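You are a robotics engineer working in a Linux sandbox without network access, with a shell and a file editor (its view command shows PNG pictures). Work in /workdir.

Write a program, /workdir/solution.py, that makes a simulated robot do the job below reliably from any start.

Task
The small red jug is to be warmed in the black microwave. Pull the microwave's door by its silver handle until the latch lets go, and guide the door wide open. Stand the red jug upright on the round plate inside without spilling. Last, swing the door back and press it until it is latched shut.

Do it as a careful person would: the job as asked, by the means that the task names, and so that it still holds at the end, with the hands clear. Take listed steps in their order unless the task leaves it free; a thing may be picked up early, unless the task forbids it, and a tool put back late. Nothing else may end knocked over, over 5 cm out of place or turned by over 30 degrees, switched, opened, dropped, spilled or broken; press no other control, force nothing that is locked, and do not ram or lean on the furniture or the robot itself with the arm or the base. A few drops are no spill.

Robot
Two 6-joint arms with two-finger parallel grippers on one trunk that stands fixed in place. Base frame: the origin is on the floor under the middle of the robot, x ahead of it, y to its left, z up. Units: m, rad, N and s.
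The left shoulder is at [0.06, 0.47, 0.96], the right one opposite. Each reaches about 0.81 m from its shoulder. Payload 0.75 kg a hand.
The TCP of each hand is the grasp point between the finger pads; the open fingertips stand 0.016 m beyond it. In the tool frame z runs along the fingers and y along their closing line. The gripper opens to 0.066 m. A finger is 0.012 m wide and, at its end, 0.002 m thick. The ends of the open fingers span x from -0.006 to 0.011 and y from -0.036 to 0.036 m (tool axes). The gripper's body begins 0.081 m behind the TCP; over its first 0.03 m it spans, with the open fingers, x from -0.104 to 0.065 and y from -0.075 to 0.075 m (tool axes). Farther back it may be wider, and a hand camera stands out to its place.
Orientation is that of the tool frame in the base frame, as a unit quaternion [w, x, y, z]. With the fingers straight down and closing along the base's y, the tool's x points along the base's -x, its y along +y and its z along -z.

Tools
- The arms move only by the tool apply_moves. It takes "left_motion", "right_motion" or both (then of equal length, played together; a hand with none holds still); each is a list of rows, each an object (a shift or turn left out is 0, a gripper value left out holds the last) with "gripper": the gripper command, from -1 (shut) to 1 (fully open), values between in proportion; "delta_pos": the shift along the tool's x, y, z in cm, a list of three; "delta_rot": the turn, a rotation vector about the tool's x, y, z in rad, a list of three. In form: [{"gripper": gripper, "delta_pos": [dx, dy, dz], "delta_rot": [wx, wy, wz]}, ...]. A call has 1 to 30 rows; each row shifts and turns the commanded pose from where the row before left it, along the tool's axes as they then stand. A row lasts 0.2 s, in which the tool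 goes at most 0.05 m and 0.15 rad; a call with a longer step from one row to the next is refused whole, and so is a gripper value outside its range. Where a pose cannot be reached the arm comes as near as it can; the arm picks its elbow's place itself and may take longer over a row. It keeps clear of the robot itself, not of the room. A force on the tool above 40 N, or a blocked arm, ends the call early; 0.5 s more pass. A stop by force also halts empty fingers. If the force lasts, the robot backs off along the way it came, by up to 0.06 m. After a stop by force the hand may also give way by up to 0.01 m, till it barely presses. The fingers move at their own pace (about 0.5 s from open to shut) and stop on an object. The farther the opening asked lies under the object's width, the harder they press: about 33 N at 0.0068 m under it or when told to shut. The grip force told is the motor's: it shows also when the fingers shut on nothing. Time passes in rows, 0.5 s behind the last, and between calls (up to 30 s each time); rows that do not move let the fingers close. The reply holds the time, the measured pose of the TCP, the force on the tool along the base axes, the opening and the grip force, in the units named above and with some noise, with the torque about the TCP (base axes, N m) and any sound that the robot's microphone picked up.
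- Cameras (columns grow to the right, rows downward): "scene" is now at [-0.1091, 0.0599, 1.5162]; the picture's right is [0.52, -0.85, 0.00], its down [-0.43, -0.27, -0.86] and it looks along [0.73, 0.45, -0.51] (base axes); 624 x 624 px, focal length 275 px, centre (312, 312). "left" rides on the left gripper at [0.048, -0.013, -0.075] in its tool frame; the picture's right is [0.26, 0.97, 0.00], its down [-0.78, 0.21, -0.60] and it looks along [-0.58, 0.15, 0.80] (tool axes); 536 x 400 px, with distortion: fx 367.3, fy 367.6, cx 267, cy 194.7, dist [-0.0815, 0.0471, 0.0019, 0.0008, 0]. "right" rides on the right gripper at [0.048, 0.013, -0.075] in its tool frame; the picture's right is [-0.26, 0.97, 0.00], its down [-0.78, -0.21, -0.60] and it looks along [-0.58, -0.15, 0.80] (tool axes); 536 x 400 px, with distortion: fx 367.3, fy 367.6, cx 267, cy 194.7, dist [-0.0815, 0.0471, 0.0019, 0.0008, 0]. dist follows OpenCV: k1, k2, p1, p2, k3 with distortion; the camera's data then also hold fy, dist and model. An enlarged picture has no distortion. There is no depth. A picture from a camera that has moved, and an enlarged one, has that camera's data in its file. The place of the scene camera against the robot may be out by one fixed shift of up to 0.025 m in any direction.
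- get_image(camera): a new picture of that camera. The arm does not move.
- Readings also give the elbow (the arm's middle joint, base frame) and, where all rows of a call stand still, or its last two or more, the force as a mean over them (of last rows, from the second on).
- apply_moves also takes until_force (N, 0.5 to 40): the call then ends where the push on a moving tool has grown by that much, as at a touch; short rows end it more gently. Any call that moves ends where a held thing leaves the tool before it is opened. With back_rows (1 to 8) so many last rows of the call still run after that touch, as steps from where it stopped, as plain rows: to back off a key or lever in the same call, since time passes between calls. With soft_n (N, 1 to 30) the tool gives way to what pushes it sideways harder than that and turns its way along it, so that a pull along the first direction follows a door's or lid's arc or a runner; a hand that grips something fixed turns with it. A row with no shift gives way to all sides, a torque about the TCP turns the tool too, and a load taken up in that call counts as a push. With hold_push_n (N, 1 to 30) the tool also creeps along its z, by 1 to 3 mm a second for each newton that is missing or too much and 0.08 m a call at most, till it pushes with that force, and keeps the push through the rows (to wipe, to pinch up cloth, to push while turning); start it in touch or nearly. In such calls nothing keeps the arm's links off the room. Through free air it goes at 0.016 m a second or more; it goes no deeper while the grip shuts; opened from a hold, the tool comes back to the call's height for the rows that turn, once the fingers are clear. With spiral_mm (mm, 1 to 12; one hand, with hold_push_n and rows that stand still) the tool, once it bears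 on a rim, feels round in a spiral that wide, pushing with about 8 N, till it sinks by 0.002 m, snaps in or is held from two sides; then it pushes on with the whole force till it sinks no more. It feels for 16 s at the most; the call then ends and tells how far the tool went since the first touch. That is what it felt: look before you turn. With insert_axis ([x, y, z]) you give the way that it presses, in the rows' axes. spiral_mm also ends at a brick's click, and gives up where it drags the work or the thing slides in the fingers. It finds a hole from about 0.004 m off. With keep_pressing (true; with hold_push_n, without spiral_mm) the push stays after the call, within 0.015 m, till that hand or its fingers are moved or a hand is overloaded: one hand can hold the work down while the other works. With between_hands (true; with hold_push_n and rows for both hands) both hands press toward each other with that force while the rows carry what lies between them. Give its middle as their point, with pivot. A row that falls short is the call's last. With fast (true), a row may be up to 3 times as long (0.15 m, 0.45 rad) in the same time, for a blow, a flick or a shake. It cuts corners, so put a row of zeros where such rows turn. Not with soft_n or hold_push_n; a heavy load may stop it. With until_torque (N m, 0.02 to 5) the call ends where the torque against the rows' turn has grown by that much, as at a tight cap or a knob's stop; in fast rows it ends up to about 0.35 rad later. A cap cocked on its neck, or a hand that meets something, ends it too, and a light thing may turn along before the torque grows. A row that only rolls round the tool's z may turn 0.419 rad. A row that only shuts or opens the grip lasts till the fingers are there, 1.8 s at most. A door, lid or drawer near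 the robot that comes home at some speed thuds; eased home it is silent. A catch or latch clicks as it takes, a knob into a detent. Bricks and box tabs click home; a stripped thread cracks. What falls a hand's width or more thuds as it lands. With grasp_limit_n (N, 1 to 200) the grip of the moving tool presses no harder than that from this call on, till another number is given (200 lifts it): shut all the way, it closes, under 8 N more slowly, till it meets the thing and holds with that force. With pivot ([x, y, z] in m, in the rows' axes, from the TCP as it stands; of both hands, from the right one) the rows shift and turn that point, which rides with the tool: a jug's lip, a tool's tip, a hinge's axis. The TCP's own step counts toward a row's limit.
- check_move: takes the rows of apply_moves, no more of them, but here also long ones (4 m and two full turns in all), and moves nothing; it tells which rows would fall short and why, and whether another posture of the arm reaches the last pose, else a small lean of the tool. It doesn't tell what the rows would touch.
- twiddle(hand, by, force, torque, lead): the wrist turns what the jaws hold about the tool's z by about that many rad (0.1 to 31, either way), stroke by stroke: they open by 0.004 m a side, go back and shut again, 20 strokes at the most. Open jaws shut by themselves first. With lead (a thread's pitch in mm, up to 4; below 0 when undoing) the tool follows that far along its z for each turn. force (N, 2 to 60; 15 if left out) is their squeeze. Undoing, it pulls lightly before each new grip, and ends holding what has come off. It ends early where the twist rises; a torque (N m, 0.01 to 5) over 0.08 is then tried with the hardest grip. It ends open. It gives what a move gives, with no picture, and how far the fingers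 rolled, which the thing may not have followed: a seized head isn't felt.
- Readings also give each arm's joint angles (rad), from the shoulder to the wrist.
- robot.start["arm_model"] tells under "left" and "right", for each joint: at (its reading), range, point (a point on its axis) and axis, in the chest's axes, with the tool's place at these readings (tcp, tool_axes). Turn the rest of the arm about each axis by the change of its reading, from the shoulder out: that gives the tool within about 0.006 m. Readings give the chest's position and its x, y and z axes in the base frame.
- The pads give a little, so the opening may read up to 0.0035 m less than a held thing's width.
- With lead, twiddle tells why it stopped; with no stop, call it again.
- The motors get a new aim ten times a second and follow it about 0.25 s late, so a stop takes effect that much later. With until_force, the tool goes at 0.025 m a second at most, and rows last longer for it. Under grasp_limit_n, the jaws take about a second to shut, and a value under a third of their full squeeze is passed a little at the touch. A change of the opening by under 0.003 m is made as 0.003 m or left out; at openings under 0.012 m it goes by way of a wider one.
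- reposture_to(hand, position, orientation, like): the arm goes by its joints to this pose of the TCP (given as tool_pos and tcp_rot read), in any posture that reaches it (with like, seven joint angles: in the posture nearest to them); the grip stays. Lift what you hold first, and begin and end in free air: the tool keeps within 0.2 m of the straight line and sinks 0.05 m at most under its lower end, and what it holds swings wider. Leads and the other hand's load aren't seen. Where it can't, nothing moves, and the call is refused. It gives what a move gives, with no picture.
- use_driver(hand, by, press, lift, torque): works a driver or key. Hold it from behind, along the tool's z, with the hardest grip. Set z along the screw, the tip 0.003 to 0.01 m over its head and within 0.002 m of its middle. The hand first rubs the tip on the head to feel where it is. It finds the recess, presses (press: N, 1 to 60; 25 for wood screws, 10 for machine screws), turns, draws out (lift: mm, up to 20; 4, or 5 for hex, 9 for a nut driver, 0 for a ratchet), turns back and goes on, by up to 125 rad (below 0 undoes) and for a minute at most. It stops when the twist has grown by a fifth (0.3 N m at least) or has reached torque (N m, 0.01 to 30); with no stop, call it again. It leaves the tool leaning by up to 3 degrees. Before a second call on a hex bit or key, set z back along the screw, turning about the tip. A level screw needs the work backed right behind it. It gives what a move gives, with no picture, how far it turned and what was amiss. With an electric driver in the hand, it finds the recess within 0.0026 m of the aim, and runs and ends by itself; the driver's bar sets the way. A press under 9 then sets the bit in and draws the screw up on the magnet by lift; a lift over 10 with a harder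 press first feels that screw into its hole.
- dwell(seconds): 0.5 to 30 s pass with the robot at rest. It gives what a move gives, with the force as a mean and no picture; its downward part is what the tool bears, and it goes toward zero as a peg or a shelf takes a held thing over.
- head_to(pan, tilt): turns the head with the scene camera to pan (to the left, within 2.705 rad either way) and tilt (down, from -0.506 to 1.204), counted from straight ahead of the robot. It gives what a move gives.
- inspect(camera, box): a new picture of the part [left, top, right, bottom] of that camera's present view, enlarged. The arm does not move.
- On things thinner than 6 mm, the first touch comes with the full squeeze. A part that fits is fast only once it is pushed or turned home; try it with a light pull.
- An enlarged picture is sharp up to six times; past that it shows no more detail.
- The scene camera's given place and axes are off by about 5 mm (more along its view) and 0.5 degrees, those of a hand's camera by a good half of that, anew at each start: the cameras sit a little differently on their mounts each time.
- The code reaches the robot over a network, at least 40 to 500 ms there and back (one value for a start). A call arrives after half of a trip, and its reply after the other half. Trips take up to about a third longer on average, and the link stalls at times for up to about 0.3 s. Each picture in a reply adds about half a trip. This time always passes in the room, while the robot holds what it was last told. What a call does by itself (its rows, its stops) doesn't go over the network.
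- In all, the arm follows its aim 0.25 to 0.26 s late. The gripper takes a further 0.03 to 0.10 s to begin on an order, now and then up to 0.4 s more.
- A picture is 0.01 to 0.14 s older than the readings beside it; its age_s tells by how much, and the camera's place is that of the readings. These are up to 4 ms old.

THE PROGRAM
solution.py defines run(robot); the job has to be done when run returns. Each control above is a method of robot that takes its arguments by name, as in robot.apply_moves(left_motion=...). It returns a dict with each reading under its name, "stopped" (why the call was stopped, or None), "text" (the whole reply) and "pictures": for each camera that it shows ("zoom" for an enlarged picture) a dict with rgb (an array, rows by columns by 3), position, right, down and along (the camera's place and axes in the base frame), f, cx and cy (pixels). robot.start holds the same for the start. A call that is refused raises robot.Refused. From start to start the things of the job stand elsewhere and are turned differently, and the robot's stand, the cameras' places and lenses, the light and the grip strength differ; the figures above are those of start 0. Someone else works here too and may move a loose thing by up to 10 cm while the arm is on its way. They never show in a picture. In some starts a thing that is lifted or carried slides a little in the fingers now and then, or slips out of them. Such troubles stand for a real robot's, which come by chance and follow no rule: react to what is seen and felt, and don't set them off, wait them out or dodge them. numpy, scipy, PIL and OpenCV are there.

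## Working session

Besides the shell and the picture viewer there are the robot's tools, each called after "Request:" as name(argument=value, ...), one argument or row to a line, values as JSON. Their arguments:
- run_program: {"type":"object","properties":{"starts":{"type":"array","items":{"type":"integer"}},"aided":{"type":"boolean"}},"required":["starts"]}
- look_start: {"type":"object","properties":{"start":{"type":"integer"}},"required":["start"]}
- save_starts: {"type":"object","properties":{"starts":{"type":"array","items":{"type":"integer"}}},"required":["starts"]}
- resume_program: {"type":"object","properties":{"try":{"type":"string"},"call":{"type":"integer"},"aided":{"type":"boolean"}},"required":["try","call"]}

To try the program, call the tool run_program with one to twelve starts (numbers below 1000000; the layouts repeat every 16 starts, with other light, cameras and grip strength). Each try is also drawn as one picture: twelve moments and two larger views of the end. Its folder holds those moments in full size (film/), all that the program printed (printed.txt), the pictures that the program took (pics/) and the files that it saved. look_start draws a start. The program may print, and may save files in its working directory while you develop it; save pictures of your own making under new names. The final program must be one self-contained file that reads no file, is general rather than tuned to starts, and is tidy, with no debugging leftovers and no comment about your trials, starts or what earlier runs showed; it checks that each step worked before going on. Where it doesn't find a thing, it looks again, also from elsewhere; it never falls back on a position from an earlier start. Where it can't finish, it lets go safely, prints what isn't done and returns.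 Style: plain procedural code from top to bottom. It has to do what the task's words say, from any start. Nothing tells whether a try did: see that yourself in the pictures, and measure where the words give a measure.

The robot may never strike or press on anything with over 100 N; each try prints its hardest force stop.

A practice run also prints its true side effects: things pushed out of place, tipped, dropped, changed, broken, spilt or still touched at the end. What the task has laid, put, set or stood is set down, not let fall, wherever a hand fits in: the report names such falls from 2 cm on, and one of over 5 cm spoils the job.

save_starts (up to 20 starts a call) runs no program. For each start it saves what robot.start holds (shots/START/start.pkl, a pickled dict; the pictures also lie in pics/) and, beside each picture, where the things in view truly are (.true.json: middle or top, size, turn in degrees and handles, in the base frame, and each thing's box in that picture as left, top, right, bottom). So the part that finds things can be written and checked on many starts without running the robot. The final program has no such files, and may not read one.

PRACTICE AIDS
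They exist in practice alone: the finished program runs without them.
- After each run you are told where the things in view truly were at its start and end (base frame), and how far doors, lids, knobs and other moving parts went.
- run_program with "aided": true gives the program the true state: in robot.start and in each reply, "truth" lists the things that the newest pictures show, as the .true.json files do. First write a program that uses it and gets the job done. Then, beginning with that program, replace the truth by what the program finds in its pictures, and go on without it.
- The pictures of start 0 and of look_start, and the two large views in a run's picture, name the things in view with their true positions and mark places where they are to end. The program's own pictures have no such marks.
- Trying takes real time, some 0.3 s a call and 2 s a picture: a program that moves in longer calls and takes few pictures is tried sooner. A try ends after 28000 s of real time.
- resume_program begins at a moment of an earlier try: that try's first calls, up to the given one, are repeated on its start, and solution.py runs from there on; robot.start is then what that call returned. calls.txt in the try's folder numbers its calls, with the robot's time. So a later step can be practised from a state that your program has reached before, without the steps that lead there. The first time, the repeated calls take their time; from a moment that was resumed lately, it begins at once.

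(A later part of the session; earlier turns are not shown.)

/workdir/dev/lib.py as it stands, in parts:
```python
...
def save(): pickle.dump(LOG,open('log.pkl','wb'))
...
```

```bash
cd /workdir; sed -n 1,520p solution.py
```

```text
"""Open the microwave, stand the red jug on its plate and latch the door again.

A jug that stands beyond the arm's reach is first drawn nearer with a spoon from the drawer under the
microwave; the spoon is put back and the drawer is shut before the door is.

Places are given in the oven's frame: the origin is on the floor under the door's hinge, x points
into the oven, y to its left and z up. A pose is a pair of the TCP's place and the tool's axes.
"""
from contextlib import suppress
from types import SimpleNamespace

import cv2
import numpy as np
from scipy.optimize import least_squares
from scipy.spatial.transform import Rotation

DEG = np.pi / 180
X, Y, Z = np.eye(3)
job = SimpleNamespace()


def require(condition, trouble):
    if not condition:
        raise RuntimeError(trouble)


def about(axis, angle):
    c, s = np.cos(angle), np.sin(angle)
    if axis == 'x':
        return np.array([[1, 0, 0], [0, c, -s], [0, s, c]])
    if axis == 'y':
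        return np.array([[c, 0, s], [0, 1, 0], [-s, 0, c]])
    return np.array([[c, -s, 0], [s, c, 0], [0, 0, 1]])


def wrap(angle):
    return (angle + np.pi) % (2 * np.pi) - np.pi


def heading(yaw):
    return np.array([np.cos(yaw), np.sin(yaw), 0.0])


def turn_between(axes, other):
    return Rotation.from_matrix(axes.T @ other).as_rotvec()


# ---------------------------------------------------------------- the arm's geometry

UPPER_ARM, FOREARM, HAND, ELBOW_SET = 0.3059, 0.3, 0.2, 0.1974
FINGERTIP = 0.016
LONGEST = 0.6045
JOINT_LOW = np.array([-2.95, -1.75, 0.3, -2.95, -1.75, -2.95])
JOINT_HIGH = np.array([2.95, 1.17, 3.0, 2.95, 2.12, 2.95])
LEVEL = np.array([[0.0, 0, 1], [0, 1, 0], [-1, 0, 0]])


def facing(yaw, pitch, roll=0.0):
    """Tool axes for fingers that point along yaw and downward by pitch."""
    return about('z', yaw) @ about('y', pitch) @ LEVEL @ about('z', roll)


def bearing(point):
    return np.arctan2(point[1] - job.shoulder[1], point[0] - job.shoulder[0])


def distance(point):
    return np.hypot(point[0] - job.shoulder[0], point[1] - job.shoulder[1])


def span(pose):
    """How far the wrist is from the shoulder."""
    return np.linalg.norm(pose[0] - HAND * pose[1][:, 2] - job.shoulder)


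def drawn_in(pose):
    """The pose, drawn toward the shoulder if it lies just beyond the arm's reach."""
    outward = (pose[0] - HAND * pose[1][:, 2] - job.shoulder) / span(pose)
    return pose[0] - np.clip(span(pose) - LONGEST + 0.0002, 0.0, 0.015) * outward, pose[1]


def links(q, shoulder):
    """The elbow, the wrist, and the axes of the waist, the rolled forearm and the tool."""
    waist = about('z', q[0])
    elbow = shoulder + UPPER_ARM * waist @ about('y', q[1] + ELBOW_SET - np.pi / 2)[:, 0]
    forearm = waist @ about('y', q[1] + q[2] - np.pi / 2) @ about('x', q[3])
    tool = forearm @ about('y', q[4]) @ about('x', q[5]) @ LEVEL
    return elbow, elbow + FOREARM * forearm[:, 0], waist, forearm, tool


def pose_of(q, shoulder=None):
    _, wrist, _, _, tool = links(q, job.shoulder if shoulder is None else shoulder)
    return wrist + HAND * tool[:, 2], tool


def joints_for(pose, near, shoulder, damped):
    """Joint angles for a pose. Damped, the forearm is kept from spinning at a straight wrist."""
    place, axes = pose
    along = axes[:, 2]
    for _ in range(3 if damped else 1):
        wrist = place - HAND * along - shoulder
        far = np.clip(np.linalg.norm(wrist), 0.03, UPPER_ARM + FOREARM - 1e-4)
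        rise = np.arctan2(wrist[2], np.hypot(wrist[0], wrist[1]))
        upper = rise + np.arccos((UPPER_ARM ** 2 + far ** 2 - FOREARM ** 2) / (2 * UPPER_ARM * far))
        fore = rise - np.arccos((FOREARM ** 2 + far ** 2 - UPPER_ARM ** 2) / (2 * FOREARM * far))
        waist = near[0] + wrap(np.arctan2(wrist[1], wrist[0]) - near[0])
        frame = about('z', waist) @ about('y', -fore)
        z = frame.T @ axes[:, 2]
        share = min(1.0, (z[1] ** 2 + z[2] ** 2) / 0.03) if damped else 1.0
        roll = near[3] + share * wrap(2 * (np.arctan2(z[1], -z[2]) - near[3])) / 2
        if np.hypot(z[1], z[2]) < 1e-4:
            roll = near[3]
        pitch = np.arctan2(z[1] * np.sin(roll) - z[2] * np.cos(roll), z[0])
        frame = frame @ about('x', roll) @ about('y', pitch)
        along = frame[:, 0]
        if share == 1.0:
            break
    twist = np.arctan2(frame[:, 2] @ axes[:, 1], frame[:, 1] @ axes[:, 1])
    lift = np.pi / 2 - ELBOW_SET - upper
    return np.array([waist, lift, np.pi / 2 - lift - fore, roll, pitch, near[5] + wrap(twist - near[5])])


def solve(pose, near=None):
    """Joint angles that reach the pose, going on from near if it is given; None if there are none."""
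    if span(pose) > LONGEST:
        return None
    q = joints_for(pose, job.offsets if near is None else near, job.shoulder, near is not None)
    return q if np.all((JOINT_LOW < q - job.offsets) & (q - job.offsets < JOINT_HIGH)) else None


def joint_path(start, poses):
    """Joint angles along straight lines through the poses; None where the arm can't follow."""
    path, (place, axes) = [start], pose_of(start)
    for end, end_axes in poses:
        turn = turn_between(axes, end_axes)
        count = int(max(np.linalg.norm(end - place) / 0.01, np.linalg.norm(turn) / 0.04)) + 1
        for share in np.arange(1, count + 1) / count:
            pose = place + share * (end - place), axes @ Rotation.from_rotvec(share * turn).as_matrix()
            path.append(solve(pose, path[-1]))
            if path[-1] is None or np.abs(path[-1] - path[-2]).max() > 0.5:
                return None
        place, axes = end, end_axes
    return path


def joint_ramp(*stops):
    """Joint angles from stop to stop. The forearm rolls only while the wrist is bent."""
    path = [stops[0]]
    for start, end in zip(stops, stops[1:]):
        ramp = np.linspace(start, end, int(np.abs(end - start).max() / 0.025) + 2)[1:]
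        bent = np.cumsum(np.clip(np.abs(ramp[:, 4]) - 0.25, 0.001, 0.3))
        ramp[:, 3::2] = start[3::2] + np.outer(bent / bent[-1], (end - start)[3::2])
        path.extend(ramp)
    return path


# ---------------------------------------------------------------- the room

COUNTER_TOP, OVEN_TOP = 0.86, 1.15
PLATE = np.array([0.194, -0.195, 0.912])
FURNITURE = np.array([[[-0.06, -2.5, 0.0], [0.6, 0.06, COUNTER_TOP]],       # sideboard
                      [[0.028, -0.4, 0.8], [0.4, 0.0, PLATE[2]]],           # the oven's floor
                      [[0.028, -0.4, 1.127], [0.4, 0.0, OVEN_TOP]],         # roof
                      [[0.028, -0.025, 0.8], [0.4, 0.0, OVEN_TOP]],         # left wall
                      [[0.0, -0.489, 0.8], [0.4, -0.368, OVEN_TOP]],        # right wall
                      [[-0.02, -0.452, 0.995], [0.0, -0.41, 1.04]],         # dial
                      [[0.04, -0.95, 0.8], [0.4, -0.58, 1.12]],             # rice cooker
                      [[0.2, -2.5, 1.42], [0.6, 0.1, 2.0]]])                # shelves
DOOR = np.array([[[0.0, -0.374, 0.872], [0.028, 0.0, OVEN_TOP]],            # leaf
                 [[-0.045, -0.354, 0.915], [0.0, -0.34, 1.105]]])           # handle
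NOWHERE = np.zeros((2, 3))
PLATFORM = np.array([[[-1.0, -0.75, 0.0], [0.21, 0.75, 0.83]]])             # in the base frame
FOOT = np.array([[[-0.06, -0.06, -0.15], [0.06, 0.06, 0.08]]])              # round the shoulder
HAND_BALLS = np.array([[0.0, -0.06, -0.096, 0.023], [0.0, 0.0, -0.1, 0.032], [0.0, 0.06, -0.096, 0.023],
                       [0.046, -0.01, -0.082, 0.019], [0.046, 0.01, -0.082, 0.019],
                       [-0.077, 0.0, -0.112, 0.03], [-0.042, 0.0, -0.135, 0.022],
                       [0.0, 0.0, -0.15, 0.035], [0.0, 0.0, -0.2, 0.04]])
FINGER_BALLS = np.array([[0.002, 0.002, 0.01, 0.006], [0.0, 0.007, -0.012, 0.009],
                         [0.0, 0.012, -0.036, 0.014], [0.0, 0.016, -0.062, 0.018]])


def balls(q, opening):
    """Centres and radii of balls that cover the arm; those of the two fingers come first."""
    elbow, wrist, waist, _, tool = links(q, job.shoulder)
    upper_arm = 0.3 * waist @ about('y', q[1])[:, 2]
    finger = FINGER_BALLS + [0, opening / 2, 0, 0]
    hand = np.vstack([finger, finger * [1, -1, 1, 1], HAND_BALLS, job.load])
    share = np.linspace(0, 1, 7)[:, None]
    centres = np.vstack([wrist + (hand[:, :3] + HAND * Z) @ tool.T, elbow + share * (wrist - elbow),
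                         job.shoulder + share[2:] * upper_arm])
    return centres, np.r_[hand[:, 3], 0.045, [0.035] * 6, [0.025] * 4, 0.04]


def gap(points, boxes):
    beyond = np.maximum(boxes[:, 0] - points[:, None], points[:, None] - boxes[:, 1])
    return (np.linalg.norm(np.maximum(beyond, 0), axis=2) + np.minimum(beyond.max(2), 0)).min(1)


def clearance(q, opening=0.066, door=DOOR, angle=None, jug=True):
    centres, radii = balls(q, opening)
    drawer = [[-0.09 - job.drawer, -0.45, 0.68], [0.0, -0.01, 0.815]]
    gaps = np.minimum.reduce([gap(centres, np.array([*FURNITURE, drawer, job.jug_box if jug else NOWHERE])),
                              gap(centres @ about('z', -(job.door if angle is None else angle)), door),
                              gap((centres - job.shoulder) @ job.base_axes + job.read_shoulder, PLATFORM)])
    own_foot = gap(centres[:-12] - job.shoulder, FOOT) - radii[:-12]
    return min((gaps - radii).min(), own_foot.min())


def route(goal):
    """The shortest of many joint paths to the goal that keeps clear of the room, and soon leaves a tight end."""
    start, dice = job.q, np.random.default_rng(0)
    ends, room = np.array([start, goal]), np.array([clearance(start), clearance(goal)]) - 0.004
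    weight = np.array([1.5, 1.5, 1.0, 0.3, 0.6, 0.2])

    def posture(like):
        return like * [1, 0, 0, 1, 0, 1] + dice.uniform([-0.4, -1.0, 0.7, 0, 0.3, 0], [0.4, 0.4, 2.4, 0, 2.0, 0])

    def is_free(q, widening):
        return clearance(q) > min(0.025, *(room + widening * np.linalg.norm((q - ends) * weight, axis=1)))

    ways = [[start, goal]] + [[start, posture((start + goal) / 2), goal] for _ in range(150)]
    ways += [[start, posture(start), posture(goal), goal] for _ in range(600)]
    ways.sort(key=lambda stops: np.linalg.norm(np.diff(stops, axis=0) * weight, axis=1).sum())
    for widening in (0.08, 0.03, 0.0):
        for path in (joint_ramp(*way) for way in ways):
            if all(is_free(q, widening) for q in path[::9] + path):
                return path
    require(False, 'there is no free way for the arm')

# ---------------------------------------------------------------- moving

def read_pose(reply):
    w, x, y, z = reply[job.hand + '_tcp_rot']
    return np.array(reply[job.hand + '_tool_pos']), Rotation.from_quat([x, y, z, w]).as_matrix()


def read_joints():
    """The joint angles as the motors read them, sharpened by the steadier reading of the pose."""
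    mirror = -1 if job.hand == 'left' else 1
    rough = np.delete(job.reply[job.hand + '_joint angles'], 2) * [mirror, 1, 1, mirror, 1, mirror]
    return joints_for(read_pose(job.reply), rough, job.read_shoulder, True)


def true_pose():
    return pose_of(read_joints() + job.offsets)


def holds(narrowest, widest):
    return narrowest < job.reply[job.hand + '_width'] < widest


def start_afresh():
    """Rows go on from the commanded pose, which isn't told. Set it to where the hand is."""
    job.aim, job.q, job.slip = read_pose(job.reply), read_joints() + job.offsets, np.zeros(6)
    pose = {'position': job.reply[job.hand + '_tool_pos'], 'orientation': job.reply[job.hand + '_tcp_rot']}
    with suppress(job.robot.Refused):
        job.reply = job.robot.reposture_to(hand=job.hand, like=job.reply[job.hand + '_joint angles'], **pose)


def send(rows):
    """One call of the arm. False if it was cut short."""
    job.reply = job.robot.apply_moves(**{job.hand + '_motion': rows})
    job.heard += ''.join(line for line in job.reply['text'].splitlines() if line.startswith('heard'))
    job.stopped = job.reply['stopped']
    if job.stopped or 'out of reach' in job.reply['text']:
        start_afresh()
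        return False
    return True


def friction_lead(q):
    """How far the command has to lie from q for the joints to stand there, by how they last moved."""
    lever = distance(links(q, job.shoulder)[1])
    friction = np.array([0.15, 0.44 + 1.5 * lever, 0.43, 0.2, 0.2, 0.2])
    sag = np.array([0, 3.2 * lever - 0.5, 0.3, 0, 0, 0])
    return (job.slip * friction - sag) * DEG + ((1 + job.slip) * job.trim[0] + (1 - job.slip) * job.trim[1]) / 2


def rows_along(path, pace):
    """The rows that take the command along a joint path, pace metres a row and finer at a straight wrist."""
    steps = []
    for before, q in zip(path, path[1:]):
        job.slip = np.clip(job.slip + (q - before) / 0.003, -1, 1)
        steps.append(q - job.offsets + friction_lead(q))
    poses = [pose_of(q, job.read_shoulder) for q in steps]
    rows, last = [], joints_for(job.aim, path[0] - job.offsets, job.read_shoulder, True)

    def size(k):
        turning = 0.05 if last[4] * steps[k][4] < 0.01 else 0.25
        return max(np.linalg.norm(poses[k][0] - job.aim[0]) / pace, np.abs(steps[k] - last)[:3].max() / turning,
                   np.linalg.norm(turn_between(job.aim[1], poses[k][1])) / min(0.14, 4 * pace),
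                   np.abs(steps[k] - last)[3:].max() / 0.25)

    for k, (place, axes) in enumerate(poses):
        if k + 1 < len(poses) and size(k + 1) <= 1:
            continue
        count = int(size(k)) + 1
        shift, turn = (place - job.aim[0]) / count, turn_between(job.aim[1], axes) / count
        for part in range(count):
            now = job.aim[1] @ Rotation.from_rotvec(part * turn).as_matrix()
            rows.append({'delta_pos': (100 * shift @ now).tolist(), 'delta_rot': turn.tolist()})
        job.aim, last = (place, axes), steps[k]
    return rows


def follow(path, pace=0.03, opening=None):
    """Drive along a joint path, taking it up again where the arm falls short. False if the arm was stopped."""
    for _ in range(3):
        rows, job.q = rows_along(path, pace), path[-1]
        if opening is not None:
            rows[0]['gripper'] = opening / 0.033 - 1
        if all(send(rows[k:k + 30]) for k in range(0, len(rows), 30)):
            return True
        if job.stopped:
            break
        ahead = min(np.abs(np.array(path) - job.q)[:, [0, 1, 2, 4]].sum(1).argmin() + 6, len(path) - 1)
        path = joint_ramp(job.q, path[ahead]) + path[ahead + 1:]
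    return False


def settle(within=0.0015):
    """Trim the command until the hand stands where the last move meant it to. False if it is held up."""
    place, axes = pose_of(job.q)
    for attempt in range(8):
        now, now_axes = true_pose()
        miss = max(np.linalg.norm(now - place), np.linalg.norm(turn_between(now_axes, axes)) / 6)
        if miss < within + 0.0004 * attempt:
            return True
        error = job.q - read_joints() - job.offsets
        # At a straight elbow or wrist, errors that make up for each other are left alone.
        error += error[2] * np.interp(job.q[2], [0.5, 0.7], [1, 0]) * np.array([0, 0.5, -1, 0, 0.5, 0])
        error += error[3] * max(1 - 2 * abs(job.q[4]), 0) * np.array([0, 0, 0, -1, 0, 1])
        shares = np.array([1 + job.slip, 1 - job.slip]) / 2
        job.trim = np.clip(job.trim + shares * np.clip(error, -0.012, 0.012), -0.025, 0.025)
        job.slip = np.where(np.abs(error) > 0.001, np.sign(error), job.slip)
        if not follow([job.q, job.q], 0.008):
            break
    job.trim = np.zeros((2, 6))
    return False


def travel(pose, opening=None):
    """Go to a pose through free air."""
    goal = solve(drawn_in(pose))
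    require(goal is not None, 'a pose is out of reach')
    require(any(follow(route(goal), 0.04, opening) for _ in range(3)), 'the arm was stopped on its way')


def glide(*poses, pace=0.02, opening=None):
    """Go along straight lines through the poses. False if the arm was stopped."""
    poses = [drawn_in(pose) for pose in poses]
    path = joint_path(job.q, poses)
    if path is None:
        stops = [q for q in map(solve, poses) if q is not None]
        require(stops, 'a pose is out of reach')
        path = joint_ramp(job.q, *stops)
    return follow(path, pace, opening)


def reach(*poses, **options):
    return glide(*poses, **options) and settle()


def carry(poses, pace):
    """Glide through the poses from the nearest one on, and once more if the arm is stopped but has lost nothing."""
    for _ in range(2):
        nearest = np.argmin([np.linalg.norm(place - pose_of(job.q)[0]) for place, _ in poses])
        if glide(*poses[nearest:], pace=pace):
            return True
        if holds(-1.0, 0.003):
            break
    return False


def touch_down(pose, above):
    """Lower the hand, from that far above the pose, till it follows no more.

    The higher it stalls, the farther the command goes on before that is taken for a touch.
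    """
    glide(moved(pose, above * Z), pace=0.01)
    for height in np.arange(above, -0.011, -0.003) - 0.003:
        before = true_pose()[0][2] - pose[0][2]
        glide(moved(pose, height * Z), pace=0.004)
        now = true_pose()[0][2] - pose[0][2]
        if before - now < 0.001 and now - height > 0.0025 + np.clip(now, 0, 0.012):
            break


def hold(points, radii):
    """Count balls round these points as part of the hand."""
    place, axes = true_pose()
    job.load = np.c_[(np.reshape(points, (-1, 3)) - place) @ axes, radii]


def grip(opening):
    send([{'gripper': opening / 0.033 - 1}])


def shut_on(narrowest, widest):
    grip(0.0)
    return holds(narrowest, widest)


def let_go(opening):
    """Stop pressing or pulling, and open the fingers. Gives the hand's pose."""
    job.q, job.slip = read_joints() + job.offsets, np.zeros(6)
    follow([job.q, job.q])
    grip(opening)
    hold([], [])
    return pose_of(job.q)


def moved(pose, shift):
    return pose[0] + shift, pose[1]


def backed(pose, length):
    return moved(pose, -length * pose[1][:, 2])


def in_plane(place, pitch):
    """The pose at a place with the fingers pointing straight away from the shoulder."""
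    return place, facing(bearing(place), pitch)


def plane_line(places, pitch):
    return [in_plane(place, pitch) for start, end in zip(places, places[1:])
            for place in np.linspace(start, end, int(np.linalg.norm(end - start) / 0.02) + 2)[1:]]


# ---------------------------------------------------------------- pictures

def project(cam, points):
    d = np.asarray(points, float) - cam['position']
    depth = np.maximum(d @ cam['along'], 1e-3)
    x, y = d @ cam['right'] / depth, d @ cam['down'] / depth
    if 'dist' in cam:
        k1, k2, p1, p2, _ = cam['dist']
        r2 = np.minimum(x * x + y * y, 2.0)
        gain = 1 + k1 * r2 + k2 * r2 * r2
        x, y = (x * gain + 2 * p1 * x * y + p2 * (r2 + 2 * x * x),
                y * gain + 2 * p2 * x * y + p1 * (r2 + 2 * y * y))
    return np.stack([cam['cx'] + cam['f'] * x, cam['cy'] + cam.get('fy', cam['f']) * y], -1)


def point_at(cam, pixel, height):
    ray = cam['along'] + ((pixel[0] - cam['cx']) * cam['right'] + (pixel[1] - cam['cy']) * cam['down']) / cam['f']
    return cam['position'] + ray * (height - cam['position'][2]) / ray[2]


def carried(cam, shift, turn):
    axes = {key: turn @ cam[key] for key in ('right', 'down', 'along')}
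    return {**cam, **axes, 'position': turn @ cam['position'] + shift}


def nudged(cam, change):
    turn = Rotation.from_rotvec(change[3:]).as_matrix()
    return carried(cam, cam['position'] - turn @ cam['position'] + change[:3], turn)


def relative(cam, pose):
    return carried(cam, -pose[0] @ pose[1], pose[1].T)


def frame_between(cam, same):
    """The shift and turn that carry a camera to where the other one is."""
    turn = sum(np.outer(same[key], cam[key]) for key in ('right', 'down', 'along'))
    return same['position'] - turn @ cam['position'], turn


def hand_picture():
    """A picture of the hand's camera, with the joint readings it was taken at and its true place."""
    cam = job.robot.get_image(camera=job.hand)['pictures'][job.hand]
    q = joints_for(frame_between(job.mount, cam), read_joints(), job.read_shoulder, True)
    return {**cam, 'q': q, **carried(job.lens, *pose_of(q + job.offsets)), 'rgb': cam['rgb']}


def scene_zoom(cam, point, half):
    """The scene camera's enlarged picture round a point, which is given in cam's frame."""
    u, v = np.clip(project(cam, point), half, np.array(cam['rgb'].shape[1::-1]) - half).astype(int).tolist()
    return job.robot.inspect(camera='scene', box=[u - half, v - half, u + half, v + half])['pictures']['zoom']


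def oven_zoom(point, half):
    return carried(scene_zoom(job.scene, point, half), *job.scene_frame)


def flat_view(cam, centre, across, down, half_size):
    """The picture of a plane, one pixel for each step across and down. Also, what of it is in view."""
    a, b = np.meshgrid(*(np.arange(-half, half + 1) for half in half_size))
    pixels = (project(cam, centre + a[..., None] * across + b[..., None] * down) - 0.5).astype(np.float32)
    inside = np.all((pixels > 0) & (pixels < np.array(cam['rgb'].shape[1::-1]) - 1), axis=2)
    return cv2.remap(cam['rgb'], pixels, None, cv2.INTER_LINEAR, None, cv2.BORDER_REPLICATE), inside


def peak(score):
    """The best score, and its place from the middle to a fraction of a pixel."""
    row, col = np.unravel_index(np.argmax(score), score.shape)
    if not (0 < row < score.shape[0] - 1 and 0 < col < score.shape[1] - 1):
        return -1.0, np.zeros(2)
    near = np.array([score[row, col - 1:col + 2], score[row - 1:row + 2, col]])
    fraction = 0.5 * (near[:, 0] - near[:, 2]) / np.minimum(near @ [1, -2, 1], -1e-9)
    return score[row, col], fraction + [col - score.shape[1] // 2, row - score.shape[0] // 2]


def edge_directions(picture):
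    smooth = cv2.GaussianBlur(picture.astype(np.float32), (0, 0), 1.0)
    gx, gy = (np.atleast_3d(cv2.Sobel(smooth, -1, *order)) / 8 for order in ((1, 0), (0, 1)))
    strength = (gx * gx + gy * gy).mean(2, keepdims=True)
    return np.dstack([(gx * gx - gy * gy).mean(2), (2 * gx * gy).mean(2)]) / (strength + 4)


def find_outline(cam, outline, centre, across, down, leeway, turns=(0.0,)):
    """Where a line drawing (in mm, along across and down) fits the edges best: score, place, turn."""
    half = np.abs(outline).max(0).astype(int) * 2 + 4
    stencil = np.zeros((*(2 * half[::-1] + 1), 2), np.float32)
    for start, end in zip(2 * outline + half, 2 * outline[1:] + half):
        angle = 2 * np.arctan2(*(end - start)[::-1])
        cv2.line(stencil, np.rint(start).astype(int), np.rint(end).astype(int), (-np.cos(angle), -np.sin(angle)))
    length = np.linalg.norm(stencil, axis=2).sum()
```

```bash
cd /workdir; python3 - <<'E'
from PIL import Image, ImageDraw
import glob,os
rows=[]
for d in ['043_start1008','043_start1017','054_start1022','054_start1027']:
    f=sorted(glob.glob(f'runs/{d}/pics/*.png'))
    print(d,[os.path.basename(x) for x in f[-10:]], sorted(os.listdir(f'runs/{d}/film')))
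    rows.append((d,f))
W,H=330,250
im=Image.new('RGB',(W*6,H*4),'white')
for r,(d,f) in enumerate(rows):
    pick=f[-9:][:6] if '1017' not in d else f[-20:][:6]
    for c,p in enumerate(pick):
        t=Image.open(p).convert('RGB'); t.thumbnail((W,H)); im.paste(t,(c*W,r*H))
        ImageDraw.Draw(im).text((c*W+3,r*H+3),d[-4:]+' '+os.path.basename(p),fill='yellow')
im.save('m.png')
E
```

```text
043_start1008 ['136_left.png', '139_left.png', '144_left.png', '155_zoom.png', '157_left.png', '160_left.png', '163_left.png', '183_left.png', '187_left.png', '188_zoom.png'] ['00_0s.png', '01_20s.png', '02_38s.png', '03_65s.png', '04_87s.png', '05_111s.png', '06_135s.png', '07_171s.png', '08_211s.png', '09_268s.png', '10_321s.png', '11_386s.png']
043_start1017 ['253_left.png', '255_left.png', '260_left.png', '273_zoom.png', '275_left.png', '279_left.png', '281_left.png', '300_left.png', '303_left.png', '304_zoom.png'] ['00_0s.png', '01_17s.png', '02_44s.png', '03_70s.png', '04_96s.png', '05_121s.png', '06_164s.png', '07_214s.png', '08_265s.png', '09_335s.png', '10_422s.png', '11_498s.png']
054_start1022 ['145_left.png', '149_left.png', '161_zoom.png', '163_left.png', '165_left.png', '168_left.png', '190_left.png', '193_left.png', '194_zoom.png', '214_zoom.png'] ['00_0s.png', '01_16s.png', '02_45s.png', '03_64s.png', '04_87s.png', '05_112s.png', '06_140s.png', '07_186s.png', '08_224s.png', '09_263s.png', '10_325s.png', '11_366s.png']
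054_start1027 ['137_left.png', '140_left.png', '152_zoom.png', '154_left.png', '156_left.png', '161_left.png', '184_left.png', '188_left.png', '189_zoom.png', '210_zoom.png'] ['00_0s.png', '01_15s.png', '02_48s.png', '03_68s.png', '04_86s.png', '05_104s.png', '06_138s.png', '07_168s.png', '08_199s.png', '09_233s.png', '10_294s.png', '11_336s.png']
```

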